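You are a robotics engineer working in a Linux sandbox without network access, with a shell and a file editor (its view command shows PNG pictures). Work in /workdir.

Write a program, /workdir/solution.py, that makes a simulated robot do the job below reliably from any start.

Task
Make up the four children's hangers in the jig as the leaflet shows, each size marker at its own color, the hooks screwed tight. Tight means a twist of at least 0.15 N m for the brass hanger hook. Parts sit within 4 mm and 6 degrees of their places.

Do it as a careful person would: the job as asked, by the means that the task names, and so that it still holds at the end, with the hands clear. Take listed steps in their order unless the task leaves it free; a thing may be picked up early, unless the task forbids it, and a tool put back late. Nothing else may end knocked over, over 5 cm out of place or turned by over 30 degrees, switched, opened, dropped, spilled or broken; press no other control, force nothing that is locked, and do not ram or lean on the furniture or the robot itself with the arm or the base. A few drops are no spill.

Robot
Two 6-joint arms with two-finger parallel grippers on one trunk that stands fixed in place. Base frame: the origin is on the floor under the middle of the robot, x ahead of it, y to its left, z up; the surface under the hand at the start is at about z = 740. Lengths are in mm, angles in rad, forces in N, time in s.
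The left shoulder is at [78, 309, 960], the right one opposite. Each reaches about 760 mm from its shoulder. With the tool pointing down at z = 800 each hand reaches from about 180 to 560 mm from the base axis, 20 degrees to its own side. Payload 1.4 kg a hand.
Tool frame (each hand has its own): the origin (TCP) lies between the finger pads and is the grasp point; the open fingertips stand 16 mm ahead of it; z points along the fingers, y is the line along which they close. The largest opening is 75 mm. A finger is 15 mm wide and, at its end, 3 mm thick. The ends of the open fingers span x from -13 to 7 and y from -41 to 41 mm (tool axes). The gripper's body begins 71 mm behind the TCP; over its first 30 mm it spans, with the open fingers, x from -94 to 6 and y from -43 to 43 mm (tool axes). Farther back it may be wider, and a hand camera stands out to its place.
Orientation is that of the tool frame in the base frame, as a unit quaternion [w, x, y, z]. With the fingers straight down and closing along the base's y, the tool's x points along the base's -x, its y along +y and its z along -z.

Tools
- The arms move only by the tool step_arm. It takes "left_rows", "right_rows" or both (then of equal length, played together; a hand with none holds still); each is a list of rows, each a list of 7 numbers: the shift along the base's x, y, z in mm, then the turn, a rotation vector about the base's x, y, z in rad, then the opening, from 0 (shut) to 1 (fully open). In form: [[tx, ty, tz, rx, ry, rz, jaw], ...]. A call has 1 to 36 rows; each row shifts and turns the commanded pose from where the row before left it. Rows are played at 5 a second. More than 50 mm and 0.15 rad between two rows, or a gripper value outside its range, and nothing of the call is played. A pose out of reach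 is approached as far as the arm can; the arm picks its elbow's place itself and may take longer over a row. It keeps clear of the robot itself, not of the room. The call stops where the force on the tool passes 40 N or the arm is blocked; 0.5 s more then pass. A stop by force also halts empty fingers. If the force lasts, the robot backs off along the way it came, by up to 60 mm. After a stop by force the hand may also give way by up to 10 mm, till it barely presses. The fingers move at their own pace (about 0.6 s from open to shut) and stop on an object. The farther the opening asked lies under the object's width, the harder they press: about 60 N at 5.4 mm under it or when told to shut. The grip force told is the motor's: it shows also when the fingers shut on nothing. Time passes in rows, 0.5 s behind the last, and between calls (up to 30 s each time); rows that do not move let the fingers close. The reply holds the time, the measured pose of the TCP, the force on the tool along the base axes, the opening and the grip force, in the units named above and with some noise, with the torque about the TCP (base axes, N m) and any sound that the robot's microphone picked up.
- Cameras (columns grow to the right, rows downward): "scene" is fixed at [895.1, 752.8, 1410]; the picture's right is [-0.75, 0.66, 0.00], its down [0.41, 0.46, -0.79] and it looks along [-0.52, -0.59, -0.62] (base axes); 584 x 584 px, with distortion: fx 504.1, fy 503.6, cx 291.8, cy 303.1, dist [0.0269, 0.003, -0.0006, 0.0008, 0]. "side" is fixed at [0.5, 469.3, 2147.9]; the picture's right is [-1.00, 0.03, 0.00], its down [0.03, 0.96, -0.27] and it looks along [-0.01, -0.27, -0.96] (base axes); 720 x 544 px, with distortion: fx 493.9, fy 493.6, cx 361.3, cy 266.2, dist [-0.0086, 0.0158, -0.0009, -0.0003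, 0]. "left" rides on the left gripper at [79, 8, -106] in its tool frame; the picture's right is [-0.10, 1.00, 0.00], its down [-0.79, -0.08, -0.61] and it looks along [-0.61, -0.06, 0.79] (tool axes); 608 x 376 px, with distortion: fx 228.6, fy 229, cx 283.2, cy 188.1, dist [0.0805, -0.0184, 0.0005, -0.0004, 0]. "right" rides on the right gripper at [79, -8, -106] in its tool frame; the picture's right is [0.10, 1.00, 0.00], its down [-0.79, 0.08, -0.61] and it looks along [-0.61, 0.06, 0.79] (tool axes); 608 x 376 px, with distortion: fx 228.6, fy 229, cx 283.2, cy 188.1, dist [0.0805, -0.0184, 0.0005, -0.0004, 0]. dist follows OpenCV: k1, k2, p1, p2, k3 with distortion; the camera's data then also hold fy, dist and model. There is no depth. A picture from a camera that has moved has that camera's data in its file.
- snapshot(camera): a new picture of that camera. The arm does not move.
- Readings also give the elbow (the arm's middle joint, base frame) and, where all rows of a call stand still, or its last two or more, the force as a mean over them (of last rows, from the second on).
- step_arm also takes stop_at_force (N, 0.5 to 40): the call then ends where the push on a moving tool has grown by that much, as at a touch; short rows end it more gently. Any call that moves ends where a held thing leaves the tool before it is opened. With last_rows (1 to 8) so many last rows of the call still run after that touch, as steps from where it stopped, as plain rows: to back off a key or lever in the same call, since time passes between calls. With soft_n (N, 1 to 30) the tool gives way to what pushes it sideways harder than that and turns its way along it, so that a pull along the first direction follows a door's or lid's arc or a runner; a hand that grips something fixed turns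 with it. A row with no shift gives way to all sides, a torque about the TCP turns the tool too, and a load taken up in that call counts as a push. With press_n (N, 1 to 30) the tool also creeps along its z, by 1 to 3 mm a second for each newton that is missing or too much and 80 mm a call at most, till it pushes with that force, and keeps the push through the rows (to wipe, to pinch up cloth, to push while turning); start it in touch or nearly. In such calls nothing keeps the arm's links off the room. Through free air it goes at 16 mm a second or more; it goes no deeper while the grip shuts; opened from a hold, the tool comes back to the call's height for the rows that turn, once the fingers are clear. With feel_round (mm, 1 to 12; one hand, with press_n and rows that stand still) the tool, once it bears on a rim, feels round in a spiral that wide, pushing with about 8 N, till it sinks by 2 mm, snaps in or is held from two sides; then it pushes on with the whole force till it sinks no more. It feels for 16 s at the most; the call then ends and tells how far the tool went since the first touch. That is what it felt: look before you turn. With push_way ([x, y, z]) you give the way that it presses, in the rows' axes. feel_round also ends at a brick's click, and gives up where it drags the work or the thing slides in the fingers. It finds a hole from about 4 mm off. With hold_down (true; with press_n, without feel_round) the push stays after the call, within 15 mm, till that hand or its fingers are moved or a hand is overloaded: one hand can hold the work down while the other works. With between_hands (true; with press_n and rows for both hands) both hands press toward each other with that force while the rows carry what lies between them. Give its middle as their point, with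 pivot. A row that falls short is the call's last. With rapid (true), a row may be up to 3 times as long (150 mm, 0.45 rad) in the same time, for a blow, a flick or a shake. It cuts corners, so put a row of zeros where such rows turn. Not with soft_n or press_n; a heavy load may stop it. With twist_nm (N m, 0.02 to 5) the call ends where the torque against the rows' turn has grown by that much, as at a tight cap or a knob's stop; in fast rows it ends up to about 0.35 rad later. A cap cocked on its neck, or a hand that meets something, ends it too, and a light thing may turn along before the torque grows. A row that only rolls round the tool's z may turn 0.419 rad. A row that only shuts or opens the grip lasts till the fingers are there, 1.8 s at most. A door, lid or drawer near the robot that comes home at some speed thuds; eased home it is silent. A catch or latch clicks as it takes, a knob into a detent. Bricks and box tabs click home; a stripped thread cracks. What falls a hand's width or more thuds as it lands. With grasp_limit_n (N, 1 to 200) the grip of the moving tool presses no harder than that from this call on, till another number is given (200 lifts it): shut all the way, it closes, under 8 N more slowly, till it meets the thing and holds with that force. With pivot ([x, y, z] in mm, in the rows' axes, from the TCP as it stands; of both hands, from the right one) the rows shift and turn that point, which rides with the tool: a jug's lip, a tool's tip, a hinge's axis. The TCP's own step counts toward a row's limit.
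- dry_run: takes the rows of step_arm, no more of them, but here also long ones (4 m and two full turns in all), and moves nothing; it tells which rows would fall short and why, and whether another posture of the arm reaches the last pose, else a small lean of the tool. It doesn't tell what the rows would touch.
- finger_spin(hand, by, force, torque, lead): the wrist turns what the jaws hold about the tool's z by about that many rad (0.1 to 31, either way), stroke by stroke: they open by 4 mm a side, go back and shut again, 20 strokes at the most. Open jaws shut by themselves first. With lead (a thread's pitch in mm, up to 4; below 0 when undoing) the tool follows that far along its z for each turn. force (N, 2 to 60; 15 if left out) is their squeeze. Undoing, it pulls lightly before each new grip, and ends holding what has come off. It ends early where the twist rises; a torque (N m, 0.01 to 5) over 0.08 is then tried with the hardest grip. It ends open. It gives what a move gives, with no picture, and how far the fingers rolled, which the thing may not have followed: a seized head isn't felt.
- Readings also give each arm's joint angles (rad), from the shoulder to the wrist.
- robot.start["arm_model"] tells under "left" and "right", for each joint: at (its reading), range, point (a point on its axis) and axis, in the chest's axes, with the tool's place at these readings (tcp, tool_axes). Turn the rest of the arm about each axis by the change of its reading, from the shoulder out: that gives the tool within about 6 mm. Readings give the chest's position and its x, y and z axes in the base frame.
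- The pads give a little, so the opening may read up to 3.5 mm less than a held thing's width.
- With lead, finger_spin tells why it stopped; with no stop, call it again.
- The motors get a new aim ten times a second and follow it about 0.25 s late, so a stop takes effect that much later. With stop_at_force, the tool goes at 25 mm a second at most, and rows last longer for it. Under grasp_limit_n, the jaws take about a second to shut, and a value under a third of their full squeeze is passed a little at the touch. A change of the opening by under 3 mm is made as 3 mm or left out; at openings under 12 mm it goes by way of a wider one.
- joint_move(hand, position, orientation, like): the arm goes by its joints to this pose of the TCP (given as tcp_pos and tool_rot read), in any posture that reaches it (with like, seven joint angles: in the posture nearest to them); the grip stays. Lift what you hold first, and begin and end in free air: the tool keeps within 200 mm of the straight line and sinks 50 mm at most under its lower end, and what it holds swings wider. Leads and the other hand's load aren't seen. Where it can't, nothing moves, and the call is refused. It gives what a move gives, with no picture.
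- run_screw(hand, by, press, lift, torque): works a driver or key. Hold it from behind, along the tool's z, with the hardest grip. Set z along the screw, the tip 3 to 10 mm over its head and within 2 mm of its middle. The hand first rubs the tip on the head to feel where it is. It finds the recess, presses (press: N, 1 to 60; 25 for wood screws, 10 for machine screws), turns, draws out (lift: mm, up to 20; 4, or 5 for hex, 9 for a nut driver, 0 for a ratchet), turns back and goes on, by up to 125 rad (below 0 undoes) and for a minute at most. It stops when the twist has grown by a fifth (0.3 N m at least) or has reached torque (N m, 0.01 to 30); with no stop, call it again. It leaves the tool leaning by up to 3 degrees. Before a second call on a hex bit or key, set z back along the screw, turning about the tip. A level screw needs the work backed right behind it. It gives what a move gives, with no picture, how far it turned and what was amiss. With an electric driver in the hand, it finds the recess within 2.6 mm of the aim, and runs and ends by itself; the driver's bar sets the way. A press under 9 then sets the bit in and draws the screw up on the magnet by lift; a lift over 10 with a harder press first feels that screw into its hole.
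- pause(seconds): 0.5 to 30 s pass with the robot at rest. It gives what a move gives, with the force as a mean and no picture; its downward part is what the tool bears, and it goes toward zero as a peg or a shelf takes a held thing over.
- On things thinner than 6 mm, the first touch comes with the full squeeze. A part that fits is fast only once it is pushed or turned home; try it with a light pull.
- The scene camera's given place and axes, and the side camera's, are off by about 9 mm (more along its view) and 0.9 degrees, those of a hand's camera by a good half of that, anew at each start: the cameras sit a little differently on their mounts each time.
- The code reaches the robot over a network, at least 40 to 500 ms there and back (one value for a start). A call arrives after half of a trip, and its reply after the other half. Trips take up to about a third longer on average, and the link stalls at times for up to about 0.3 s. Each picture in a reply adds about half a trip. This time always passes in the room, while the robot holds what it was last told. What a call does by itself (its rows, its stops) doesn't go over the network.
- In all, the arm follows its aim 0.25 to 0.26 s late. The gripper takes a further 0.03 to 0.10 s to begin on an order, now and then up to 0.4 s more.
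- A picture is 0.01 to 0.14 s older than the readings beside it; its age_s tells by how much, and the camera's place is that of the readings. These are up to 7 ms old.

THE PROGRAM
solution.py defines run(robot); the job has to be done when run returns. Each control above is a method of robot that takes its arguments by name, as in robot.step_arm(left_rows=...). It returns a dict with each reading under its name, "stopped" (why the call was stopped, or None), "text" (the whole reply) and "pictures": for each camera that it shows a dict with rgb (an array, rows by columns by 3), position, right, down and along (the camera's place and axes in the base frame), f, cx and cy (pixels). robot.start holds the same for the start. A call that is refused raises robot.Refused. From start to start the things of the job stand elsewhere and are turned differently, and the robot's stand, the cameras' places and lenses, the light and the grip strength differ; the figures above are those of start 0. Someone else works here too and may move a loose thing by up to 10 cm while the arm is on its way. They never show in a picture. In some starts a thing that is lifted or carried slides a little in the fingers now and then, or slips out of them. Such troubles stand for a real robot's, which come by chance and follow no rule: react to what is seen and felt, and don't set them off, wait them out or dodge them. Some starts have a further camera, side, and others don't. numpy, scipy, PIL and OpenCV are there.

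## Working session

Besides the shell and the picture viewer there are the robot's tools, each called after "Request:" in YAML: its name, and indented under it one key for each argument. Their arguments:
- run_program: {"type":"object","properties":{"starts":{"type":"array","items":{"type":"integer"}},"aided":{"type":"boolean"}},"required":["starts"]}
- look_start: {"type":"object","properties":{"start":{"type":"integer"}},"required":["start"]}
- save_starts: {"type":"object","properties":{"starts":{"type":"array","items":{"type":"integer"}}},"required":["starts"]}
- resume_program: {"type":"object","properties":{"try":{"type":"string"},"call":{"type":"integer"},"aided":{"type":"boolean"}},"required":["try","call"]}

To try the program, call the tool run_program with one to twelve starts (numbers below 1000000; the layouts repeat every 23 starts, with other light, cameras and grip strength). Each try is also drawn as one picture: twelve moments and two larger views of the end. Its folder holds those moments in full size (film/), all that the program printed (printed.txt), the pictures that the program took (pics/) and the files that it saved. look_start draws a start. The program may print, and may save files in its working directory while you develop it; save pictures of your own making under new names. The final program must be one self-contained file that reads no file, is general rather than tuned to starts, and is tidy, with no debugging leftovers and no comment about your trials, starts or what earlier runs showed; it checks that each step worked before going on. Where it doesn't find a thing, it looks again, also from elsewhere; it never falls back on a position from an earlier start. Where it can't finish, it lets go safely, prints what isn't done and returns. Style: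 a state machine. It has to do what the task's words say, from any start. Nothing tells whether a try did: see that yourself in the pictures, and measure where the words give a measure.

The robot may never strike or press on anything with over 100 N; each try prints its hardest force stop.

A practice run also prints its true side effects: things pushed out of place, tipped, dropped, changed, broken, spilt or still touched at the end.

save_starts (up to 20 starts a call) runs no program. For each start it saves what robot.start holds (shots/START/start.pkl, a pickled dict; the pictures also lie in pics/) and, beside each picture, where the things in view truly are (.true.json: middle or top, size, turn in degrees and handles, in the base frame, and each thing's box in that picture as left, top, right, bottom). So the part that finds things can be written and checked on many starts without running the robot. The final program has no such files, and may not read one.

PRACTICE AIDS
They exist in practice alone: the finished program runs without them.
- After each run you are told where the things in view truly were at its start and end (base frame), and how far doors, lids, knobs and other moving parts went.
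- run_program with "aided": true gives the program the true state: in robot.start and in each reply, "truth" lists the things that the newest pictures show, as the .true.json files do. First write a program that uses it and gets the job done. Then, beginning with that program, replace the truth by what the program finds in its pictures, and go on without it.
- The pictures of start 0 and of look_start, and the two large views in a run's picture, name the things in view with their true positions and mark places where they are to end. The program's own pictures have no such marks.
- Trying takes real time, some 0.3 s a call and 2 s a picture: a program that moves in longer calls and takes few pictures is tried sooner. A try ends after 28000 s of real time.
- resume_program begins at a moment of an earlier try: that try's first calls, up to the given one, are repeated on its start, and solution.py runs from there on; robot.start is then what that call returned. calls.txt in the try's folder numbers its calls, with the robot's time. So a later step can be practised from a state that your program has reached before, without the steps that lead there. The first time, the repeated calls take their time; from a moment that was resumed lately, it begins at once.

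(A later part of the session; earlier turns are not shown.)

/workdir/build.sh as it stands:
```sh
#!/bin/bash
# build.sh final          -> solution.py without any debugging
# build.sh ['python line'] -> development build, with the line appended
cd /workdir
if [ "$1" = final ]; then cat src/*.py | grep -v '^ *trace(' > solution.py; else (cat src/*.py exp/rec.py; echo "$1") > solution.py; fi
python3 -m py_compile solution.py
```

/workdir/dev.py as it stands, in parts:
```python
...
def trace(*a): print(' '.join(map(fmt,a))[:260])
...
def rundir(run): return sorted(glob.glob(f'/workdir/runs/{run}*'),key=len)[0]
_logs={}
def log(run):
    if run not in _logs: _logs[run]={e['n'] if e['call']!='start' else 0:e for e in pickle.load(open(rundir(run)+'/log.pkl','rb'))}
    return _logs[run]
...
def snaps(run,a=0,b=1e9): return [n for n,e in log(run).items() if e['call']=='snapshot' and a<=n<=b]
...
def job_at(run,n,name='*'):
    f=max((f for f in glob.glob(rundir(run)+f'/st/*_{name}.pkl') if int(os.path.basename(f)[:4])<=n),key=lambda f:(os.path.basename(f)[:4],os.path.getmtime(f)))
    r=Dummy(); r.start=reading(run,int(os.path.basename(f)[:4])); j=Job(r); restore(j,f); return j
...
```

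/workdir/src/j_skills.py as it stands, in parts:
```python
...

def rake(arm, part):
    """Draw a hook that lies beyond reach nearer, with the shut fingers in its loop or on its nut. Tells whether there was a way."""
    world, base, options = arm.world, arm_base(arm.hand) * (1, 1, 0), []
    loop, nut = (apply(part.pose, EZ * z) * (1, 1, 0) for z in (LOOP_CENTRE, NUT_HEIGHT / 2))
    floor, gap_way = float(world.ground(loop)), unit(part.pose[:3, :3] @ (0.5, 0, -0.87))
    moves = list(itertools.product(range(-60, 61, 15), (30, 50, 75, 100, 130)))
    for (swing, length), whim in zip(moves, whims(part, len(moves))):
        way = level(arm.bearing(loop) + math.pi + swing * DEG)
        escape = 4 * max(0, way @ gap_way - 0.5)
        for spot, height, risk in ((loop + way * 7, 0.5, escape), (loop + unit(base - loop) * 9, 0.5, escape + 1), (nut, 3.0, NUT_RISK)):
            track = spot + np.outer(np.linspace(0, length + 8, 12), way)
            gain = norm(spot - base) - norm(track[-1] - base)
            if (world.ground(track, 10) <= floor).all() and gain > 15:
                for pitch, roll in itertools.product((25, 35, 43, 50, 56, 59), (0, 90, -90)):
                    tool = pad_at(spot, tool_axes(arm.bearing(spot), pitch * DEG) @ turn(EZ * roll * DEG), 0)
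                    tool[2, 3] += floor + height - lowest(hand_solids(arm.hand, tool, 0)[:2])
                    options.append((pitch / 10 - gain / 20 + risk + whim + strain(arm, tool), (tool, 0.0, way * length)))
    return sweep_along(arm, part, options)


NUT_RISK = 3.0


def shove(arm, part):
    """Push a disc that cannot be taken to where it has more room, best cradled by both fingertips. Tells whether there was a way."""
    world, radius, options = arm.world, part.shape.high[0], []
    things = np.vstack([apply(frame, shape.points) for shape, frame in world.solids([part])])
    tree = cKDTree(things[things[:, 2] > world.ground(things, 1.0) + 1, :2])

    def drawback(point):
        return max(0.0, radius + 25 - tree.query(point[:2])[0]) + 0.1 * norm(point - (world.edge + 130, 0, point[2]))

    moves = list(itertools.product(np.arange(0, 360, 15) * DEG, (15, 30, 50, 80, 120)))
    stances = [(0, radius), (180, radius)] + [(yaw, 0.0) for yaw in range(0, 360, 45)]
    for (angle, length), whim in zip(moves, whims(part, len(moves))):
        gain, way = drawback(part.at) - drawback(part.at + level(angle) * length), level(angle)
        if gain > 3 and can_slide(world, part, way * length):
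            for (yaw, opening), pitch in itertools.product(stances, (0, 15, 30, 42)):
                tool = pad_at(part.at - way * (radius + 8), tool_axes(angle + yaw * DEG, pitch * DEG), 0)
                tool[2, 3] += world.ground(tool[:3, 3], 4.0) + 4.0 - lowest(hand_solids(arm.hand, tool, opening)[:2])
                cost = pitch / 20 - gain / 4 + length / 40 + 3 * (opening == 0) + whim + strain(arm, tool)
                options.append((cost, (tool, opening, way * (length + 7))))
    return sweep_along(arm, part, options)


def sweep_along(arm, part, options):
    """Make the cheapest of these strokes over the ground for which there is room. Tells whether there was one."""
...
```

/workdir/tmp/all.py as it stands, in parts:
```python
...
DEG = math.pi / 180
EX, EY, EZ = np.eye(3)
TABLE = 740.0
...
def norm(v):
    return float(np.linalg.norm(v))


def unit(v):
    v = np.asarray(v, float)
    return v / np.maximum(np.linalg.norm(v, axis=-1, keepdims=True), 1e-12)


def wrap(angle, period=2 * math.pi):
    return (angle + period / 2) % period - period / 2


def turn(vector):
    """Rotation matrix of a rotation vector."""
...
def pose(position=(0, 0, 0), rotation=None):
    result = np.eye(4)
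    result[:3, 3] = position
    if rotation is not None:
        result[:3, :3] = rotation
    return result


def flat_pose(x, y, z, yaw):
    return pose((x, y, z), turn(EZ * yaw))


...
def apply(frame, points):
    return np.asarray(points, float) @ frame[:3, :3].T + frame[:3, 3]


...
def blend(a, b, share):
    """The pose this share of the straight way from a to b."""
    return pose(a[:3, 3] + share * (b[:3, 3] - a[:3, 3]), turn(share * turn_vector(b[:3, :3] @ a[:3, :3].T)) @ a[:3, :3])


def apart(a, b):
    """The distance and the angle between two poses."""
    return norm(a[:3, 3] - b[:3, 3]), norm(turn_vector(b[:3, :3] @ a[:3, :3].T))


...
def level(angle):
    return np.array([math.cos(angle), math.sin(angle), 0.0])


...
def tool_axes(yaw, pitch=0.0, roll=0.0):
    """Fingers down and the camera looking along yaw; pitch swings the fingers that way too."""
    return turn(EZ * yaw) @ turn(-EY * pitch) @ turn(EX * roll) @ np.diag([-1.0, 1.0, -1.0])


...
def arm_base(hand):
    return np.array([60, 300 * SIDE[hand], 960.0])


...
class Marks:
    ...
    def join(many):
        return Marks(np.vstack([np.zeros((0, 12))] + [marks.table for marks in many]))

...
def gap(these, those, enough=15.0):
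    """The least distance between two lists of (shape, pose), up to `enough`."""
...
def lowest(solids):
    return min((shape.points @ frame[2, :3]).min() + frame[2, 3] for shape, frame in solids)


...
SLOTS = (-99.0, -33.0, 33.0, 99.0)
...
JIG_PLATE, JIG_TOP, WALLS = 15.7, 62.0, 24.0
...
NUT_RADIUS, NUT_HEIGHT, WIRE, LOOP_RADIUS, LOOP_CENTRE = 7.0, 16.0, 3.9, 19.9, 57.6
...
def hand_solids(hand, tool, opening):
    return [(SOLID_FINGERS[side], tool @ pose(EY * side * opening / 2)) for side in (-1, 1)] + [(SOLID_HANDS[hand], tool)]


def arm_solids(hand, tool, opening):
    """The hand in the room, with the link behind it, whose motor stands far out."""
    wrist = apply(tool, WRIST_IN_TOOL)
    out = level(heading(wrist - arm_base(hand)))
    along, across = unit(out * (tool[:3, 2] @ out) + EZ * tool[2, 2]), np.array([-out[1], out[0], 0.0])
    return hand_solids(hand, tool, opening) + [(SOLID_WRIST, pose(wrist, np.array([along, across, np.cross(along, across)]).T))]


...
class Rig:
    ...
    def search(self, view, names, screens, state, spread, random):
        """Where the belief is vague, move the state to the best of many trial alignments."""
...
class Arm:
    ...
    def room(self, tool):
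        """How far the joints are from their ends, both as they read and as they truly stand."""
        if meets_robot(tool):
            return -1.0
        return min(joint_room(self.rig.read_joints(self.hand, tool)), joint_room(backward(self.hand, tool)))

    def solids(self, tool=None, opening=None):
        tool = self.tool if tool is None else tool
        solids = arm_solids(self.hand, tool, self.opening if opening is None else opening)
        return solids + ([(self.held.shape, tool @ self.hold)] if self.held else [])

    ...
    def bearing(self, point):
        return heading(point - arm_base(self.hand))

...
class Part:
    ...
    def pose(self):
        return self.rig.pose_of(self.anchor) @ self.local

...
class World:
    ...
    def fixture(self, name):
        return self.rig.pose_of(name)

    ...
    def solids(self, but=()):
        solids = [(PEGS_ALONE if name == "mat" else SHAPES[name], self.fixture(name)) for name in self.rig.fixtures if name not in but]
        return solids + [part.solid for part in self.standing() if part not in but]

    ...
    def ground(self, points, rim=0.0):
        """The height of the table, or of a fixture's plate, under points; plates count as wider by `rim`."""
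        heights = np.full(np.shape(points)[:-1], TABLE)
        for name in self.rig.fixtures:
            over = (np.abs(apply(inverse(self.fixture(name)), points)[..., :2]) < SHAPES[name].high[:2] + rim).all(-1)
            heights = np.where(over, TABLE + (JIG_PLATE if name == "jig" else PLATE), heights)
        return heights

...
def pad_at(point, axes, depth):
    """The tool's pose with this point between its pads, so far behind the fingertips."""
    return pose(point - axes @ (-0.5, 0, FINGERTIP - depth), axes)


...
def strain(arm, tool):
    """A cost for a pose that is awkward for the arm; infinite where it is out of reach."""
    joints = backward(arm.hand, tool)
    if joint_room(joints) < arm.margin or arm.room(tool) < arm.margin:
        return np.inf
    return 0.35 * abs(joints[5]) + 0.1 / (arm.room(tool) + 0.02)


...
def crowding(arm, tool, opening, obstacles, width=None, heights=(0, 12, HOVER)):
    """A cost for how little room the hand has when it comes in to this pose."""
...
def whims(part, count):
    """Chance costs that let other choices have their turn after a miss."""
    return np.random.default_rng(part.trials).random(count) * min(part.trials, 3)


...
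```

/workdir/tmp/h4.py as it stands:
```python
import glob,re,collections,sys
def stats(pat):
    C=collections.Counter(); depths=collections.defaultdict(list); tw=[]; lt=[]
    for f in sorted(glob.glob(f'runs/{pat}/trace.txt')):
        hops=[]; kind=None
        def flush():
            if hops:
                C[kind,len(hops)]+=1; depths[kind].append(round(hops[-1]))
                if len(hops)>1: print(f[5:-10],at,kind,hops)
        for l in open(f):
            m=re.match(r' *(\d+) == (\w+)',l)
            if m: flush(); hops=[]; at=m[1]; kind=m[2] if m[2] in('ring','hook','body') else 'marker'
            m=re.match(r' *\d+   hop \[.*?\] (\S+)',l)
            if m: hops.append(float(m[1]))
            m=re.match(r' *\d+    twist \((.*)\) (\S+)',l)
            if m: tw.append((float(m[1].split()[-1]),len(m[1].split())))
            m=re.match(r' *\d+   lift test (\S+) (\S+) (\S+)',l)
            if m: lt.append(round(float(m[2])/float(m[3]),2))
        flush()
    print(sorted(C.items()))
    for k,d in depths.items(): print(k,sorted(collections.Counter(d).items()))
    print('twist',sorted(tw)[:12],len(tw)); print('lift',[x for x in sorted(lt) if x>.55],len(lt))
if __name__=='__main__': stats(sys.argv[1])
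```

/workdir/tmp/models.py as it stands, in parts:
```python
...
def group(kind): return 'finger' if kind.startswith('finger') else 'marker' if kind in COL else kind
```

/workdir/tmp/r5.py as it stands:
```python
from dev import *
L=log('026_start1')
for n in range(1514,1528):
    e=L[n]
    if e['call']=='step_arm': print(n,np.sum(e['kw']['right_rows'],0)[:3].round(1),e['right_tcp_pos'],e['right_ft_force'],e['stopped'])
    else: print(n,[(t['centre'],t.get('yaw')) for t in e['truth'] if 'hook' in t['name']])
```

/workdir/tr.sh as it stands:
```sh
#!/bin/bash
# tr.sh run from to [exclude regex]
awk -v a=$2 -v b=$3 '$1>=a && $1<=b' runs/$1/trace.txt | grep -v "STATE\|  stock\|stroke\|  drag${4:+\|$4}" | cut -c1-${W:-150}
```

```bash
cd /workdir && ./tr.sh 026_start1 1509 1700 | head -30; sed -i "s/025_start1/026_start1/; s/for n in list.*/for n in range(1514,1528):/" tmp/r5.py; python3 -c "exec(open('tmp/r5.py').read())"
```

```text
1509 sweep hook [715. -64. 755.6] [ 0.7 0.3 -0.6] [-109.9 -69.5 0. ]
1513   again hook 0.82 [ 2.4 -4.4 0.1] {}
1522 == hook 0 2
1529   found hook 0.79 [756.3 -69.6 743.8] 95
1529 == hook 0 3
1535 sweep hook [717.1 -60.7 755.6] [ 0.7 0.3 -0.6] [-109.8 -69.6 0. ]
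1538   again hook 0.85 [ 2.7 -5.4 0.1] {}
1547 == hook 0 4
1552   found hook 0.80 [757.4 -69.4 743.6] 95
1552 == hook 0 5
1558 sweep hook [715.9 -62.7 755.6] [ 0.7 0.3 -0.6] [-110. -69.3 0. ]
1564   again hook 0.90 [ 5. -2.3 0.1] {}
1573 END 2932 cpu 13
1514 [  3.   -5.  -22.2] [724.6, -62.0, 790.7] [-4.3, -0.8, 1.9] None
1515 [ 0.1  0.3 -0.9] [725.4, -61.4, 790.7] [-6.9, -2.2, 2.2] None
1516 [-0.7 -0.3 -0.9] [725.4, -62.3, 791.2] [-3.7, -1.8, 1.4] None
1517 [-0.7  0.6 -1.4] [725.7, -60.6, 791.1] [-2.3, -0.6, 0.6] None
1518 [-1.  -1.1 -1.3] [725.3, -60.7, 790.9] [2.2, -0.6, 1.2] None
1519 [  0.3  -0.3 -10.5] [729.0, -60.3, 789.3] [-3.0, -1.1, 4.6] None
1520 [-119.   -65.6   -4.3] [605.1, -127.1, 771.4] [1.8, 0.7, -1.1] None
1521 [ 5.1  3.3 17.7] [608.4, -124.8, 786.4] [-2.4, -1.2, 1.0] None
1522 [-18.   -6.5  16.1] [591.3, -132.2, 802.4] [1.8, 1.3, -1.0] None
1523 [39.4 -7.2 28.1] [630.5, -137.9, 833.5] [-3.8, -0.7, 0.1] None
1524 [([761.0, -61.0, 745.0], 67.0), ([422.0, 91.0, 883.0], -177.0), ([420.0, 157.0, 883.0], -177.0)]
1525 [  9.8 -14.4   1.4] [640.4, -153.3, 833.3] [2.3, 0.2, 0.0] None
1526 [1.8 0.9 4.8] [642.6, -153.2, 840.4] [-5.0, -2.0, 0.0] None
1527 [-0.4  0.8 -2.3] [641.6, -152.4, 836.1] [1.8, 0.3, -0.6] None
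```

```bash
cd /workdir && cat > tmp/p1.py <<'E'
s=open('src/j_skills.py').read()
a=s.index('def rake('); b=s.index('def shove(')
new='''def rake(arm, part):
    """Draw a hook that lies beyond reach nearer, with the shut fingers in its loop. Tells whether there was a way."""
    world, base, options = arm.world, arm_base(arm.hand) * (1, 1, 0), []
    centre = apply(part.pose, EZ * LOOP_CENTRE) * (1, 1, 0)
    floor, gap_way = float(world.ground(centre)), unit(part.pose[:3, :3] @ (0.5, 0, -0.87))
    moves = list(itertools.product(range(-75, 76, 15), (30, 50, 75, 100, 130)))
    for (swing, length), whim in zip(moves, whims(part, len(moves))):
        way = level(arm.bearing(centre) + math.pi + swing * DEG)
        track = centre + np.outer(np.linspace(0, length + 8, 12), way)
        gain = norm(centre - base) - norm(track[-1] - base)
        if (world.ground(track, 10) <= floor).all() and gain > 15:
            starts = ((centre + way * 7, 0.0), (centre + unit(base - centre) * 10, 1.5))
            for (start, risk), pitch, roll in itertools.product(starts, (25, 35, 43, 50, 56, 59), (0, 90, -90)):
                tool = pad_at(start, tool_axes(arm.bearing(centre), pitch * DEG) @ turn(EZ * roll * DEG), 0)
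                tool[2, 3] += floor + 0.5 - lowest(hand_solids(arm.hand, tool, 0)[:2])
                cost = pitch / 10 - gain / 20 + 4 * max(0, way @ gap_way - 0.5) + risk + whim + strain(arm, tool)
                options.append((cost, (tool, 0.0, way * length)))
    return sweep_along(arm, part, options)


'''
open('src/j_skills.py','w').write(s[:a]+new+s[b:])
E
PYTHONPATH=. python3 tmp/p1.py; ./build.sh "RESUME='/workdir/runs/024_start1/st/1509_make_room.pkl'; BEFORE=lambda job: setattr(job.part,'trials',0); UNTIL=lambda job,name: job.attempts['setbacks']>10 or name=='pass_on'"
```

```text
(no output)
```

Request:
resume_program:
  try: "024_start1"
  call: 1509
  aided: true

```text
start 1: the program ran to its end; ended at 2973 s after 86 calls; force stops 0; side effects: hanger hook0 is still touched; picture: runs/027_start1/film.png
truly, at the start (base frame, mm): hanger jig middle [485.0, 210.0, 771.0], turned -12.0 degrees; hanger body middle [470.0, 513.0, 795.0], turned 8.0 degrees; cedar ring middle [518.0, -59.0, 752.0], turned 42.0 degrees; pink size marker middle [491.0, -189.0, 756.0], turned -36.0 degrees; hanger body middle [476.0, 474.0, 795.0], turned 8.0 degrees; cedar ring middle [390.0, -18.0, 752.0], turned 176.0 degrees; yellow size marker middle [510.0, 0.0, 752.0], turned -166.0 degrees; hanger body middle [482.0, 434.0, 795.0], turned 8.0 degrees; cedar ring middle [547.0, -282.0, 752.0], turned -24.0 degrees; green size marker middle [505.0, -230.0, 756.0], turned 99.0 degrees; hanger body middle [488.0, 394.0, 795.0], turned 8.0 degrees; cedar ring middle [384.0, -185.0, 750.0], turned -158.0 degrees; blue size marker middle [506.0, -141.0, 756.0], turned 16.0 degrees; brass hanger hook middle [759.0, -62.0, 745.0], turned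 70.0 degrees; brass hanger hook middle [630.0, -58.0, 749.0], turned -69.0 degrees; brass hanger hook middle [544.0, -205.0, 753.0], turned 91.0 degrees
truly, at the end (base frame, mm): hanger jig middle [419.0, 190.0, 771.0], turned -88.0 degrees; hanger body middle [416.0, 288.0, 803.0], turned 2.0 degrees; cedar ring middle [420.0, 157.0, 822.0], turned 41.0 degrees; pink size marker middle [415.0, 288.0, 835.0], turned -101.0 degrees; hanger body middle [418.0, 223.0, 803.0], turned 1.0 degrees; cedar ring middle [422.0, 91.0, 822.0], turned 173.0 degrees; yellow size marker middle [418.0, 222.0, 835.0], turned -162.0 degrees; hanger body middle [420.0, 157.0, 803.0], turned 2.0 degrees; cedar ring middle [415.0, 288.0, 822.0], turned 90.0 degrees; green size marker middle [420.0, 157.0, 835.0], turned 24.0 degrees; hanger body middle [422.0, 91.0, 803.0], turned 2.0 degrees; cedar ring middle [418.0, 223.0, 822.0], turned -157.0 degrees; blue size marker middle [422.0, 91.0, 835.0], turned 123.0 degrees; brass hanger hook middle [344.0, -4.0, 783.0], turned -44.0 degrees; brass hanger hook middle [422.0, 91.0, 883.0], turned -177.0 degrees; brass hanger hook middle [420.0, 157.0, 883.0], turned -177.0 degrees
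Not done: the hook at the pink patch.
```

```bash
cd /workdir && ./tr.sh 027_start1 1509 1700 | head -30; grep -n SETBACK runs/024_start*/trace.txt | grep -v "no way" | cut -c1-200; python3 tmp/h4.py '024_*' | tail -20 | cut -c1-200
```

```text
1509 sweep hook [756.5 -87.4 751.3] [ 0.8 0.3 -0.5] [ -60.4 -115.1 0. ]
1515   again hook 0.70 [ 5.6 -1.2 0.4] {}
1524 == hook 0 2
1530   found hook 0.88 [ 718.2 -171.9 743.9] 94
1530 == hook 0 3
1536 sweep hook [ 715.5 -193.2 755.3] [ 0.6 0.1 -0.8] [-100.2 -82.9 0. ]
1540   again hook 0.86 [-0.5 0.1 -0. ] {mat:0.89}
1549 == hook 0 4
1553   found hook 0.86 [ 638.3 -248.7 744.7] 95
1553 == hook 0 5
1557 pick right hook [ 638.3 -248.5 744.2] 94 10.70 [ 0.4 0.1 -0.9] 19.00
1560   again hook 0.85 [ 0.4 -0.4 0.2] {mat:0.85}
1569   grasp hook [-0.4 -0.3 -1.2] 2.50 [-0.5 -1.1 8.6]
1570 set down hook [310.2 -31.4 756.5] [ 0.4 -0.3 -0.9] 94
1577 == hook 0 6
1581   found hook 0.91 [340.4 -10.2 743.8] 94
1581 == hook 0 7
1585 pick right hook [340.5 -10.1 743.6] 95 2.20 [ 0.3 0.3 -0.9] 27.00
1588   again hook 0.81 [-1.2 -0.2 0.5] {jig:0.68 mat:0.84}
1593   grasp hook [-0.1 0.1 -0.5] 12.70 [-0.2 -0.4 0.1]
1595   load hook 12.70 ((0.89 [ 0.4 0.4 0.1 0.3 0.4 -0.1]) (0.91 [ 0.5 0.8 0.1 0.3 0.4 -0.6])) 2
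1595    merits (0.98 0.90)
1595 END 2973 cpu 18
runs/024_start1/trace.txt:262: 514 SETBACK the blue is not where it was (pick look_again)
runs/024_start1/trace.txt:502:1016 SETBACK the hook slipped out of the fingers (carry pick back_off follow send check_load)
runs/024_start12/trace.txt:250: 476 SETBACK the pink is not where it was (pick look_again)
runs/024_start12/trace.txt:368: 645 SETBACK the hook slipped out of the fingers (start_hook hold_over travel follow send check_load)
runs/024_start20/trace.txt:442: 917 SETBACK the fingers missed the hook (carry pick grasp)
024_start1 279 ring [1.9, 2.52, 2.47, 2.45, 31.3]
024_start1 553 marker [3.11, 2.19, 2.85, 3.54, 22.17]
024_start1 1175 hook [1.29, 0.92, 1.87]
024_start12 658 hook [1.88, 1.8]
024_start20 604 marker [1.51, 1.52, 1.04, 1.25, 1.41, 21.42]
024_start20 931 hook [1.0, 1.2, 1.01, 1.09, 1.22, 1.17, 2.5]
024_start25 486 marker [2.21, 2.11, 1.95, 2.23, 22.84]
024_start25 678 marker [1.05, 22.01]
024_start25 1246 hook [-1.24, -0.26]
[(('hook', 1), 11), (('hook', 2), 2), (('hook', 3), 1), (('hook', 7), 1), (('marker', 1), 12), (('marker', 2), 1), (('marker', 5), 2), (('marker', 6), 1), (('ring', 1), 15), (('ring', 5), 1)]
ring [(30, 7), (31, 4), (32, 3), (33, 2)]
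marker [(21, 6), (22, 7), (23, 3)]
hook [(0, 1), (1, 1), (2, 9), (3, 4)]
twist [(0.27, 8), (0.28, 7), (0.28, 9), (0.29, 7), (0.29, 7), (0.29, 7), (0.29, 8), (0.29, 9), (0.31, 8), (0.32, 7), (0.32, 7), (0.32, 8)] 16
lift [0.58, 0.6, 0.67, 0.68, 0.69, 0.69, 0.87, 1.16, 1.9, 1.96, 2.43, 2.61, 2.64, 3.2, 3.21, 3.49] 25
```

```bash
cd /workdir && cat src/k_jig.py; grep -n "def straighten" -B2 -A45 src/l_mount.py; grep -n "def is_askew" -B22 -A12 src/l_mount.py
```

```text
# ======================================================================================
# Drawing the jig to where the left hand can turn a hook over each of its slots
# ======================================================================================

def distance_to_boxes(points, places, half):
    """For each place (x, y, yaw) of a rectangle, how near the nearest of the points is."""
    dx, dy = points[:, 0] - places[:, :1], points[:, 1] - places[:, 1:2]
    cos, sin = np.cos(places[:, 2:]), np.sin(places[:, 2:])
    return np.hypot(np.maximum(np.abs(dx * cos + dy * sin) - half[0], 0), np.maximum(np.abs(dy * cos - dx * sin) - half[1], 0)).min(1)


def better_jig_place(world):
    """A pose worth drawing the jig to; None if it stands well enough."""
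    frame = world.fixture("jig")
    now = np.array([frame[0, 3], frame[1, 3], heading(frame[:3, 0])])
    things = np.vstack([apply(part.pose, part.shape.points[::len(part.shape.points) // 25 + 1]) for part in world.loose()])
    rims = np.vstack([world.footprint("rack"), world.footprint("mat"), things])

    def plate_room(places):
        return distance_to_boxes(rims, places, SHAPES["jig"].high)

    def drawback(places):
        studs = places[:, None, :2] + np.array(SLOTS)[:, None] * np.c_[np.cos(places[:, 2]), np.sin(places[:, 2])][:, None]
        reach = np.linalg.norm(studs - arm_base("left")[:2], axis=2)
        margin = places[:, 0] - world.edge
        overhang = np.abs(np.c_[np.cos(places[:, 2]), np.sin(places[:, 2])]) @ SHAPES["jig"].high[:2] - margin
        faults = [(reach.max(1) - 412) / 7, (230 - reach.min(1)) / 10, (70 - margin) / 5, (overhang + 5) / 15,
                  (12 - plate_room(places)) / 5, (45 - distance_to_boxes(things, places, (105, 130))) / 16]
        return (np.maximum(faults, 0) ** 2).sum(0)

    def blocked(place):
        return np.inf if plate_room(np.linspace(now, place, 16)).min() < min(5.0, plate_room(now[None])[0] - 1) else 0.0

    options, bearable = [], drawback(now[None])[0] - 5
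    for swing in np.arange(-75, 76, 7.5) * DEG:
        places = np.array([(x, y, now[2] + swing) for x in np.arange(280, 500, 8) for y in np.arange(80, 340, 8)])
        costs = drawback(places) + np.linalg.norm(places[:, :2] - now[:2], axis=1) / 100 + abs(swing) / (30 * DEG)
        options += [pair for pair in zip(costs, places) if pair[0] < bearable]
    best = cheapest(options, blocked)
    trace("jig at", now / (1, 1, DEG), drawback(now[None]), "to", None if best is None else (best / (1, 1, DEG), drawback(best[None])), "edge", world.edge)
    return None if best is None else flat_pose(best[0], best[1], TABLE, best[2])


def draw_jig(arm, goal):
    """Take the jig by a pair of its walls and slide it over the table."""
    world, options = arm.world, []
    start, obstacles = world.fixture("jig"), world.solids(["jig"])
    for x, y, side, pitch in itertools.product(SLOTS, (0, -20, 20), (1, -1), (0, 10, 20, 30)):
        local = pad_at(np.array([x, y, JIG_TOP - 12]), tool_axes(side * math.pi / 2, pitch * DEG), 16)
        effort = max(strain(arm, blend(start, goal, share) @ local) for share in (0, 0.5, 1))
        options.append((abs(x) / 40 + abs(y) / 40 + pitch / 10 + effort, local))
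    local = cheapest(options, lambda local: max(crowding(arm, frame @ local, 42.0, obstacles) for frame in (start, goal)))
    if local is None:
        raise Setback("the jig cannot be reached")
    arm.jaws(42.0)
    arm.travel(shifted(start @ local, EZ * 45))
    if arm.observe().seen.get("jig", 0) < 0.3:
        raise Setback("the jig is not where it was")
    descend(arm, world.fixture("jig") @ local, 34.0)
    arm.shut(70)
    if abs(arm.opening - WALLS) > 4:
        raise Setback("the fingers missed the jig")
    length, angle = apart(start, goal)
    count, lead = math.ceil(max(length / 14, angle / (4 * DEG))), np.r_[0, 0, 2.0, 0, 0, 0]
    for step in range(1, count + 10):
        wanted = arm.as_read(blend(start, goal, min(1.0, step / count)) @ local)
        try:
            if arm.follow([pose(wanted[:3, 3] + lead[:3], turn(lead[3:]) @ wanted[:3, :3])], 6.0, rest=1):
                break
        except Bump:
            break
        behind = np.r_[wanted[:3, 3] - arm.read[:3, 3], turn_vector(wanted[:3, :3] @ arm.read[:3, :3].T)]
        trace("  drag", step, behind / [1, 1, 1, DEG, DEG, DEG], lead / [1, 1, 1, DEG, DEG, DEG], arm.force, arm.moment)
        if step >= count and norm(behind[:2]) < 6 and abs(behind[5]) < 3 * DEG:
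            break
        lead += 0.45 * behind
        lead *= np.repeat([min(1.0, 90 / norm(lead[:3])), min(1.0, 0.7 / norm(lead[3:]))], 3)
    arm.follow([arm.read], 15.0, rest=2)
    frame = arm.tool @ inverse(local)
    world.rig.place("jig", SHAPES["jig"], (frame[0, 3], frame[1, 3], heading(frame[:3, 0])), Rig.PLACE / 2)
    arm.jaws(42.0)
    back_off(arm, 45.0)
272-
273-
274:def straighten(arm, slot):
275-    """Lift a hanger a little by one wing and set it down in the middle of its slot."""
276-    world = arm.world
277-    parts = world.stack(slot)
278-    body = parts[0]
279-    move = max(slot_poses(world, slot), key=lambda frame: frame[:3, 0] @ body.pose[:3, 0]) @ inverse(body.pose)
280-    grip = best_grip(arm, body, list(wing_grips()), lambda g: strain(arm, shifted(move @ body.pose @ g.local, EZ * 4)) < np.inf)
281-    if grip is None:
282-        raise Setback("the hanger cannot be reached")
283-    trace("straighten", slot, grip.local[:3, 3], (body.pose @ grip.local)[:3, 2])
284-    arm.make_way(body.at)
285-    arm.jaws(grip.opening)
286-    arm.travel(shifted(body.pose @ grip.local, EZ * HOVER))
287-    arm.observe()
288-    descend(arm, body.pose @ grip.local, 25.0)
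289-    arm.shut(SQUEEZE["body"])
290-    if abs(arm.opening - grip.width) > 3:
291-        raise Setback("the fingers missed the hanger")
292-    arm.push(EZ * 3)
293-    lower_into_slot(arm, move @ body.pose @ grip.local)
294-    for part in parts:
295-        part.put(move @ part.pose)
296-    arm.jaws(grip.opening)
297-    back_off(arm)
28-        starts = [nudge(before, np.r_[2 * rock, 0, 0, 0, rock * DEG, 0]) for rock in (-12, -8, -4, 4, 8, 12)]
29-        rocked = max((best_fit(shape, start, views, ROCKED, screens, (3, 2, 2)) for start in starts), key=lambda result: result[1])
30-        frame, agreed = rocked if rocked[1] > agreed + 0.15 else (frame, agreed)
31-    if agreed > 0.35:
32-        for part in parts:
33-            part.put(frame @ inverse(before) @ part.pose)
34-    trace("  hanger", slot, agreed, "moved", apply(frame, EZ * STUD_TOP) - apply(before, EZ * STUD_TOP), "off", slot_error(world, slot) / [1, 1, 1, DEG, DEG, DEG])
35-    return agreed
36-
37-
38-def confirms_hanger(world, slot, view):
39-    """Whether a close view shows the hanger, and the discs on it, where they are believed to be."""
40-    parts, screens = world.stack(slot), world.solids(world.stack(slot))
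41-    shape, before = as_one(parts)
42-    frame, agreed = fit(shape, before, [view], IN_SLOT / 8, screens, (3, 2, 2))
43-    for part in parts if (agreed or 0) > 0.35 else []:
44-        part.put(frame @ inverse(before) @ part.pose)
45-    on_top = fit(*as_one(parts[1:3]), [view], IN_SLOT / 8, screens, (2, 2))[1] if parts[1:] else None
46-    trace("  close", slot, agreed, on_top)
47-    return (agreed or 0) > 0.3 and (on_top is None or on_top > 0.3)
48-
49-
50:def is_askew(world, slot, length, angle):
51-    error = slot_error(world, slot)
52-    return norm(error[:3]) > length or norm(error[3:]) > angle * DEG
53-
54-
55-def slot_error(world, slot):
56-    """How the hanger is off its place, at the height of the stud's tip."""
57-    body = world.stack(slot)[0].pose
58-    place = max(slot_poses(world, slot), key=lambda frame: frame[:3, 0] @ body[:3, 0])
59-    return difference(place @ pose(EZ * STUD_TOP), body @ pose(EZ * STUD_TOP))
60-
61-
62-def look_at_hanger(arm, slot, sides=(-55, 0, 55)):
```

```bash
cd /workdir && cat > tmp/j1.py <<'E'
from dev import *
import dev
for d in sorted(glob.glob('runs/023_*')+glob.glob('runs/024_*')):
    run=os.path.basename(d); L=log(run); seq=[]
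    for n in [0]+snaps(run):
        for t in L[n].get('truth') or []:
            if t['name']=='hanger jig':
                p=(*t['centre'][:2],t['yaw'])
                if not seq or norm(np.subtract(p,seq[-1][1]))>6: seq.append((n,p))
    a,b=seq[0][1],seq[-1][1]
    print(run,' '.join('%d:(%d,%d,%d)'%(n,*p) for n,p in seq),'=> %d mm %d deg'%(math.dist(a[:2],b[:2]),wrap((b[2]-a[2])*DEG)/DEG))
    dev._logs.clear()
E
python3 -c "exec(open('tmp/j1.py').read())"
```

```text
023_start1 0:(485,210,-12) 102:(403,185,-88) => 85 mm -76 deg
023_start12 0:(404,251,168) 99:(396,287,116) => 36 mm -51 deg
023_start14 0:(458,270,-90) => 0 mm 0 deg
023_start15 0:(502,230,-31) 98:(419,234,-68) => 83 mm -36 deg
023_start17 0:(431,217,-144) 75:(363,239,-145) => 71 mm 0 deg
023_start19 0:(449,236,139) 95:(402,239,124) => 47 mm -15 deg
023_start20 0:(437,157,177) 95:(395,176,-146) => 46 mm 36 deg
023_start21 0:(340,250,179) 95:(377,248,-161) => 37 mm 19 deg
023_start22 0:(426,206,-177) 103:(412,300,-117) => 95 mm 59 deg
023_start23 0:(508,170,-90) 97:(404,185,-89) => 105 mm 0 deg
023_start25 0:(462,193,-9) 103:(404,135,51) => 82 mm 59 deg
023_start30 0:(536,284,-122) 96:(444,268,-106) => 93 mm 15 deg
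024_start1 0:(485,210,-12) 108:(419,190,-88) => 68 mm -76 deg
024_start12 0:(404,251,168) 100:(387,284,115) => 37 mm -53 deg
024_start20 0:(437,157,177) 99:(398,170,-147) => 41 mm 36 deg
024_start25 0:(462,193,-9) 104:(407,138,51) => 77 mm 59 deg
```

```bash
cd /workdir && grep -h "drag\|jig at" runs/024_start1/trace.txt | cut -c1-170; grep -h "drag\|jig at" runs/023_start23/trace.txt | cut -c1-170; for r in runs/02[34]_*; do echo $r $(grep -c "jig at" $r/trace.txt) $(grep -c "  drag" $r/trace.txt) $(ls $r/st | tail -1); done
```

```text
  72 jig at [481.7 203.9 -12.2] [293.7] to ([408. 184. -87.2] [0.]) edge 299.00
  85   drag 1 [-2.9 0.7 -0.4 0.2 0. -3.9] [0. 0. 2. 0. 0. 0.] [ 1.9 -1.2 -0.7] [0. 0.3 0.5]
  86   drag 2 [-4.3 0.6 0. -0.1 0.4 -3.5] [-1.3 0.3 1.8 0.1 0. -1.7] [ 0.1 -2. -3.6] [0.1 0.5 0.7]
  87   drag 3 [-4.5 0.4 0.1 0.1 0.7 -2.6] [-3.2 0.6 1.8 0. 0.2 -3.3] [ 2.7 -2.2 0.3] [0.4 0.5 0.8]
  88   drag 4 [-4.5 -0.6 0. -0.6 0.9 -1.1] [-5.3 0.8 1.9 0. 0.5 -4.5] [ 7.7 -0.7 0.4] [0.3 0.7 0.9]
  89   drag 5 [-2.2 -0.1 0.5 -0.2 0.7 -0.1] [-7.3 0.5 1.9 -0.2 0.9 -5. ] [ 2.3 -2.1 -0.9] [0.2 0.4 0.7]
  90   drag 6 [-2.5 0.1 0.5 -0.6 0.7 -0.6] [-8.3 0.5 2.1 -0.3 1.2 -5. ] [ 2.3 -0.2 -2.1] [0.2 0.2 0.8]
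  91   drag 7 [0.3 0.4 0.3 0.3 0.2 0.4] [-9.4 0.5 2.3 -0.6 1.5 -5.3] [ 3. -2.2 -0.6] [0.3 0.3 0.6]
  92   drag 8 [-0.3 -0.8 0.8 -0.1 0.1 0.1] [-9.3 0.7 2.5 -0.4 1.6 -5.1] [-3.1 1.4 -1.5] [-0.2 -0.1 0.8]
  93   drag 9 [-1.8 -0.6 0.7 -0.4 0.6 -1.1] [-9.4 0.4 2.8 -0.5 1.7 -5.1] [ 4.5 -0.8 -0.8] [0.2 0.1 0.9]
  94   drag 10 [-3.2 -1. 0.8 -0.4 0.4 -0.4] [-10.2 0.1 3.1 -0.7 1.9 -5.6] [ 0.8 0.9 -2. ] [-0.1 -0.1 0.8]
  95   drag 11 [-4.3 -0.7 0.8 -0.7 0.9 -0.4] [-11.7 -0.4 3.5 -0.9 2.1 -5.8] [ 3.4 1.3 -1.3] [-0.1 -0.1 0.9]
  96   drag 12 [-1.6 -1.2 0.7 -0.4 0.5 1.6] [-13.6 -0.7 3.8 -1.2 2.5 -5.9] [ 1.4 1.2 -1.6] [ 0.1 -0.2 0.6]
  97   drag 13 [-0.8 -0.9 0.5 -0.2 0.7 0.3] [-14.3 -1.2 4.2 -1.4 2.7 -5.2] [ 6. 0.3 -0.3] [0.2 0.1 0.7]
  98   drag 14 [-0.3 -1.6 0.3 -0.2 0.4 1.6] [-14.7 -1.6 4.4 -1.5 3. -5.1] [ 0. -0.1 -6.3] [ 0.1 -0.2 0.5]
  99   drag 15 [-1.5 -1.2 0.5 0. 0.3 0.8] [-14.8 -2.3 4.5 -1.5 3.2 -4.4] [ 1.3 1.4 -4.4] [ 0.1 -0.1 0.5]
 100   drag 16 [-1.9 -0.4 0.5 -0.1 0.2 -0.4] [-15.4 -2.9 4.7 -1.5 3.3 -4. ] [ 4.7 2. -3.1] [-0.1 -0.1 0.8]
 101   drag 17 [-3.1 0.1 0.3 -0.1 0.6 -0.5] [-16.3 -3.1 4.9 -1.6 3.5 -4.2] [ 3.6 1.4 -5.1] [-0. 0.1 0.7]
 102   drag 18 [-3.1 0.7 0.9 -0.1 0.8 -1.2] [-17.7 -3. 5.1 -1.6 3.7 -4.5] [6.1 2.2 1.3] [-0.1 -0.1 1. ]
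 103   drag 19 [-2.7 1.4 0.4 0.1 0.6 1.1] [-19.1 -2.7 5.5 -1.7 4.1 -5. ] [ 6.9 -2.6 -4.8] [0.5 0.2 0.6]
 112 jig at [414.5 183.8 -88.5] [0.5] to None edge 299.00
  72 jig at [513.1 161.8 -91.1] [194.9] to ([408. 176. -91.1] [0.]) edge 308.00
  85   drag 1 [-11.6 1.4 0.2 0.1 3. -0.2] [0. 0. 2. 0. 0. 0.] [ 9.5 -3. 3.8] [ 0.4 0.6 -0. ]
  86   drag 2 [-22.6 2.4 -0.1 0.2 5.4 -0.2] [-5.2 0.6 2.1 0. 1.3 -0.1] [10.7 -4.7 2.3] [ 0.7 0.6 -0. ]
  87   drag 3 [-27.3 2. 1.6 0.2 6.3 -0.2] [-15.4 1.7 2. 0.1 3.8 -0.2] [10.6 -2.9 3.9] [ 0.4 -0.1 -0. ]
  88   drag 4 [-25.7 2.4 2.4 0.1 6.4 0. ] [-27.7 2.6 2.7 0.2 6.6 -0.3] [12.8 -2.2 5.3] [ 0.3 -0.2 -0.1]
  89   drag 5 [-22.4 2.1 3.6 0.2 5.4 0.2] [-39.2 3.7 3.8 0.2 9.5 -0.3] [12.3 -3.4 8.9] [ 0.9 -0.7 -0.1]
  90   drag 6 [-15.2 1.3 4.8 -0.1 4. 0.7] [-49.3 4.6 5.5 0.3 11.9 -0.2] [10.7 -1.9 7.5] [ 0.4 -0.5 -0.1]
  91   drag 7 [-7. 0.4 5.4 -0.1 2. 0.4] [-56.1 5.2 7.6 0.3 13.7 0.1] [10.5 -1.2 6. ] [ 0.3 -0.7 -0. ]
  92   drag 8 [-0.1 -0.4 4.4 0. 0.2 0.1] [-59.3 5.4 10. 0.3 14.6 0.3] [13.5 -2.4 1.2] [ 0.7 -0.2 -0.1]
 101 jig at [409. 178.9 -90.5] [0.] to None edge 308.00
runs/023_start1 2 19 1551_finish.pkl
runs/023_start12 2 14 1572_finish.pkl
runs/023_start14 1 0 1402_finish.pkl
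runs/023_start15 2 10 1290_finish.pkl
runs/023_start17 2 0 1272_finish.pkl
runs/023_start19 2 7 1549_finish.pkl
runs/023_start20 2 10 1637_finish.pkl
runs/023_start21 2 6 1357_finish.pkl
runs/023_start22 2 15 1532_finish.pkl
runs/023_start23 2 8 1383_finish.pkl
runs/023_start25 2 16 1850_finish.pkl
runs/023_start30 2 7 1344_finish.pkl
runs/024_start1 2 19 1554_recover.pkl
runs/024_start12 2 14 1391_finish.pkl
runs/024_start20 2 10 1492_finish.pkl
runs/024_start25 2 15 1456_finish.pkl
```

```bash
cd /workdir && cat > tmp/j2.py <<'E'
from dev import *
import dev,re
def home_of_run(run):
    l=[l for l in open(rundir(run)+'/trace.txt') if 'jig at' in l][0]
    x,y,a=map(float,re.search(r'\[(.*?)\]',l).group(1).split()); return flat_pose(x,y,TABLE,a*DEG)
for d in sorted(glob.glob('runs/'+os.environ['PAT'])):
    run=os.path.basename(d); j=job_at(run,9999); w=j.world; start=w.fixture('jig'); home=home_of_run(run)
    L,A=apart(start,home); out=[]
    if L<40 and A<22*DEG: continue
    least=max(1-32/L,1-18*DEG/max(A,1e-3))
    obstacles=w.keep_out+w.solids(['jig'])
    for share in (1,least):
      goal=blend(start,home,share)
      for arm in (j.left,j.right):
        ok=[]
        for x,y,side,pitch in itertools.product(SLOTS,(-37,-30,30,37),(1,-1),(-30,-20,-10,0,10,20,30,38,45)):
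            local = pad_at(np.array([x, y, JIG_TOP - 8]), tool_axes(side * math.pi / 2, pitch * DEG), 6)
            effort = max(strain(arm, blend(start, goal, s) @ local) for s in (0, 0.5, 1))
            if effort<np.inf:
                c=crowding(arm,start@local,36.0,obstacles,24.0)
                if c<np.inf: ok.append((x,y*side,pitch,round(c,1)))
        out.append('%s%.1f:%d %s'%(arm.hand[0],share,len(ok),sorted(set(o[1:3] for o in ok))[:5]))
    print(run,round(L),round(A/DEG),' '.join(out)); dev._logs.clear()
E
PAT='024_*' python3 -c "exec(open('tmp/j2.py').read())"; SRC=tmp/src_023 PAT='023_*' python3 -c "exec(open('tmp/j2.py').read())"
```

```text
024_start1 70 76 l1.0:16 [(-37, 20), (-37, 30), (-37, 38), (-30, 30), (-30, 38)] r1.0:1 [(-37, 45)] l0.8:21 [(-37, 20), (-37, 30), (-37, 38), (-37, 45), (-30, 30)] r0.8:2 [(-37, 45)]
024_start12 38 52 l1.0:12 [(-37, 45), (30, -20), (30, -10), (37, -20), (37, -10)] r1.0:1 [(-37, 45)] l0.7:13 [(-37, 45), (30, -20), (30, -10), (37, -20), (37, -10)] r0.7:2 [(-37, 45)]
024_start20 41 36 l1.0:12 [(-37, 45), (30, -20), (30, -10), (37, -20), (37, -10)] r1.0:2 [(-37, 45)] l0.5:12 [(-37, 45), (30, -20), (30, -10), (37, -20), (37, -10)] r0.5:2 [(-37, 45)]
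024_start25 79 60 l1.0:8 [(-37, 45), (30, -10), (37, -10)] r1.0:1 [(-37, 45)] l0.7:9 [(-37, 45), (30, -10), (37, -10)] r0.7:1 [(-37, 45)]
023_start1 85 76 l1.0:21 [(-37, 10), (-37, 20), (-37, 30), (-37, 38), (-37, 45)] r1.0:2 [(-37, 45)] l0.8:25 [(-37, 10), (-37, 20), (-37, 30), (-37, 38), (-37, 45)] r0.8:3 [(-37, 45)]
023_start12 36 52 l1.0:10 [(-37, 45), (30, -20), (30, -10), (37, -10)] r1.0:2 [(-37, 45)] l0.7:12 [(-37, 45), (30, -20), (30, -10), (37, -10)] r0.7:2 [(-37, 45)]
023_start15 84 37 l1.0:12 [(-37, 45), (30, -20), (30, -10), (37, -20), (37, -10)] r1.0:2 [(-37, 45)] l0.6:13 [(-37, 45), (30, -20), (30, -10), (37, -20), (37, -10)] r0.6:3 [(-37, 45)]
023_start17 73 1 l1.0:13 [(-37, 45), (30, -20), (30, -10), (37, -20), (37, -10)] r1.0:7 [(-37, 45), (30, -30), (30, -20), (30, -10), (37, -30)] l0.6:21 [(-37, 45), (30, -30), (30, -20), (30, -10), (37, -30)] r0.6:7 [(-37, 45), (30, -30), (30, -20), (30, -10), (37, -30)]
023_start19 46 16 l1.0:24 [(-37, 45), (30, -30), (30, -20), (30, -10), (37, -30)] r1.0:3 [(-37, 45)] l0.3:27 [(-37, 45), (30, -30), (30, -20), (30, -10), (37, -30)] r0.3:3 [(-37, 45)]
023_start20 47 37 l1.0:13 [(-37, 45), (30, -20), (30, -10), (37, -20), (37, -10)] r1.0:2 [(-37, 45)] l0.5:13 [(-37, 45), (30, -20), (30, -10), (37, -20), (37, -10)] r0.5:2 [(-37, 45)]
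023_start22 95 60 l1.0:10 [(-37, 45), (30, -10), (37, -10)] r1.0:0 [] l0.7:10 [(-37, 45), (30, -10), (37, -10)] r0.7:0 []
023_start23 105 0 l1.0:4 [(-37, 45)] r1.0:2 [(-37, 45)] l0.7:4 [(-37, 45)] r0.7:2 [(-37, 45)]
023_start25 82 60 l1.0:8 [(-37, 45), (30, -10), (37, -10)] r1.0:1 [(-37, 45)] l0.7:9 [(-37, 45), (30, -10), (37, -10)] r0.7:1 [(-37, 45)]
023_start30 94 16 l1.0:4 [(-37, 45)] r1.0:0 [] l0.7:4 [(-37, 45)] r0.7:0 []
```

```bash
cd /workdir && cat > tmp/j3.py <<'E'
from dev import *
import dev,re
def home_of_run(run):
    l=[l for l in open(rundir(run)+'/trace.txt') if 'jig at' in l][0]
    x,y,a=map(float,re.search(r'\[(.*?)\]',l).group(1).split()); return flat_pose(x,y,TABLE,a*DEG)
for d in sorted(glob.glob('runs/'+os.environ['PAT'])):
    run=os.path.basename(d); j=job_at(run,9999); w=j.world; start=w.fixture('jig'); home=home_of_run(run)
    L,A=apart(start,home); out=[]
    if L<40 and A<22*DEG: continue
    obstacles=w.keep_out+w.solids(['jig']); riders=[p for p in w.parts if p.slot is not None]; fixed=w.keep_out+w.solids(['jig']+riders)
    goal=home
    for arm in (j.left,j.right):
        ok=[]
        for x,y,side,pitch in itertools.product(SLOTS,(-35,35),(1,-1),(-30,-20,-10,45,50,55,60)):
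            spot=np.array([x, y, JIG_TOP - 9])
            local = pad_at(spot, tool_axes(side * math.pi / 2, pitch * DEG), 8)
            effort = max(strain(arm, blend(start, goal, s) @ local) for s in (0, 0.5, 1))
            if effort<np.inf:
                c=crowding(arm,start@local,36.0,obstacles,24.0)+crowding(arm,goal@local,36.0,fixed)
                g=min(gap(arm_solids(arm.hand,start@pad_at(spot, tool_axes(side * math.pi / 2, (pitch+q) * DEG), 8),24),[p.solid for p in riders],20) for q in (-6,6))
                if c<np.inf and g>2: ok.append((round(effort,1),int(x),y*side,pitch,round(g),round(min(arm.room(blend(start, goal, s) @ local) for s in (0,.5,1)),2)))
        out.append('%s:%d %s'%(arm.hand[0],len(ok),' '.join('(%.1f %d %d %d %d %.2f)'%o for o in sorted(ok)[:3])))
    print(run,round(L),round(A/DEG),' '.join(out)); dev._logs.clear()
E
PAT='024_*' python3 -c "exec(open('tmp/j3.py').read())"; SRC=tmp/src_023 PAT='023_*' python3 -c "exec(open('tmp/j3.py').read())"
```

```text
024_start1 70 76 l:1 (0.6 -99 35 -10 7 0.27) r:5 (0.4 33 -35 55 6 0.66) (0.4 33 -35 60 6 0.63) (0.5 -33 -35 60 6 0.45)
024_start12 38 52 l:1 (0.5 99 35 -20 4 0.21) r:5 (0.3 -99 -35 55 6 0.50) (0.3 -33 -35 55 6 0.77) (0.3 -33 -35 60 7 0.87)
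024_start20 41 36 l:8 (0.5 99 35 -20 5 0.23) (0.8 -99 -35 55 7 0.38) (0.9 -99 -35 60 7 0.32) r:4 (0.6 99 -35 55 6 0.58) (0.7 33 -35 55 7 0.56) (0.7 33 -35 60 7 0.49)
024_start25 79 60 l:0  r:0 
023_start1 85 76 l:1 (0.6 -99 35 -10 7 0.35) r:5 (0.4 99 -35 60 6 0.39) (0.5 33 -35 55 7 0.68) (0.5 33 -35 60 7 0.60)
023_start12 36 52 l:1 (0.6 99 35 -20 4 0.18) r:5 (0.3 -99 -35 55 6 0.55) (0.3 -33 -35 55 6 0.74) (0.3 -33 -35 60 7 0.85)
023_start15 84 37 l:9 (0.5 -99 35 -20 4 0.25) (0.7 -33 -35 55 7 0.25) (0.7 -33 -35 60 7 0.20) r:6 (0.2 99 -35 60 7 0.59) (0.3 -33 -35 60 7 0.70) (0.3 33 -35 55 7 0.65)
023_start17 73 1 l:5 (0.6 -33 -35 55 7 0.56) (0.6 -33 -35 60 7 0.53) (0.6 99 35 -20 4 0.21) r:3 (0.6 99 -35 55 6 0.58) (1.1 99 35 -30 5 0.19) (1.2 99 35 -20 5 0.16)
023_start19 46 16 l:11 (0.4 99 35 -20 4 0.39) (0.5 33 35 -20 4 0.31) (0.6 -33 -35 55 7 0.54) r:6 (0.2 -99 -35 55 6 1.01) (0.2 -99 -35 60 6 1.02) (0.2 -33 -35 55 7 1.02)
023_start20 47 37 l:9 (0.5 99 35 -20 4 0.25) (0.6 33 35 -20 5 0.19) (0.8 -99 -35 55 7 0.38) r:4 (0.6 33 -35 55 6 0.57) (0.6 99 -35 55 6 0.59) (0.7 33 -35 60 6 0.50)
023_start22 95 60 l:3 (0.9 -99 -35 55 7 0.34) (0.9 -33 -35 55 7 0.31) (1.0 33 -35 55 7 0.21) r:0 
023_start23 105 0 l:8 (0.4 33 -35 55 7 0.36) (0.4 33 -35 60 7 0.30) (0.4 99 -35 55 6 0.57) r:5 (0.4 99 -35 55 6 0.71) (0.4 99 -35 60 7 0.63) (0.5 33 -35 55 7 0.68)
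023_start25 82 60 l:0  r:0 
023_start30 94 16 l:8 (0.3 -99 -35 55 7 0.50) (0.3 -99 -35 60 7 0.45) (0.4 -33 -35 55 7 0.35) r:0 
```

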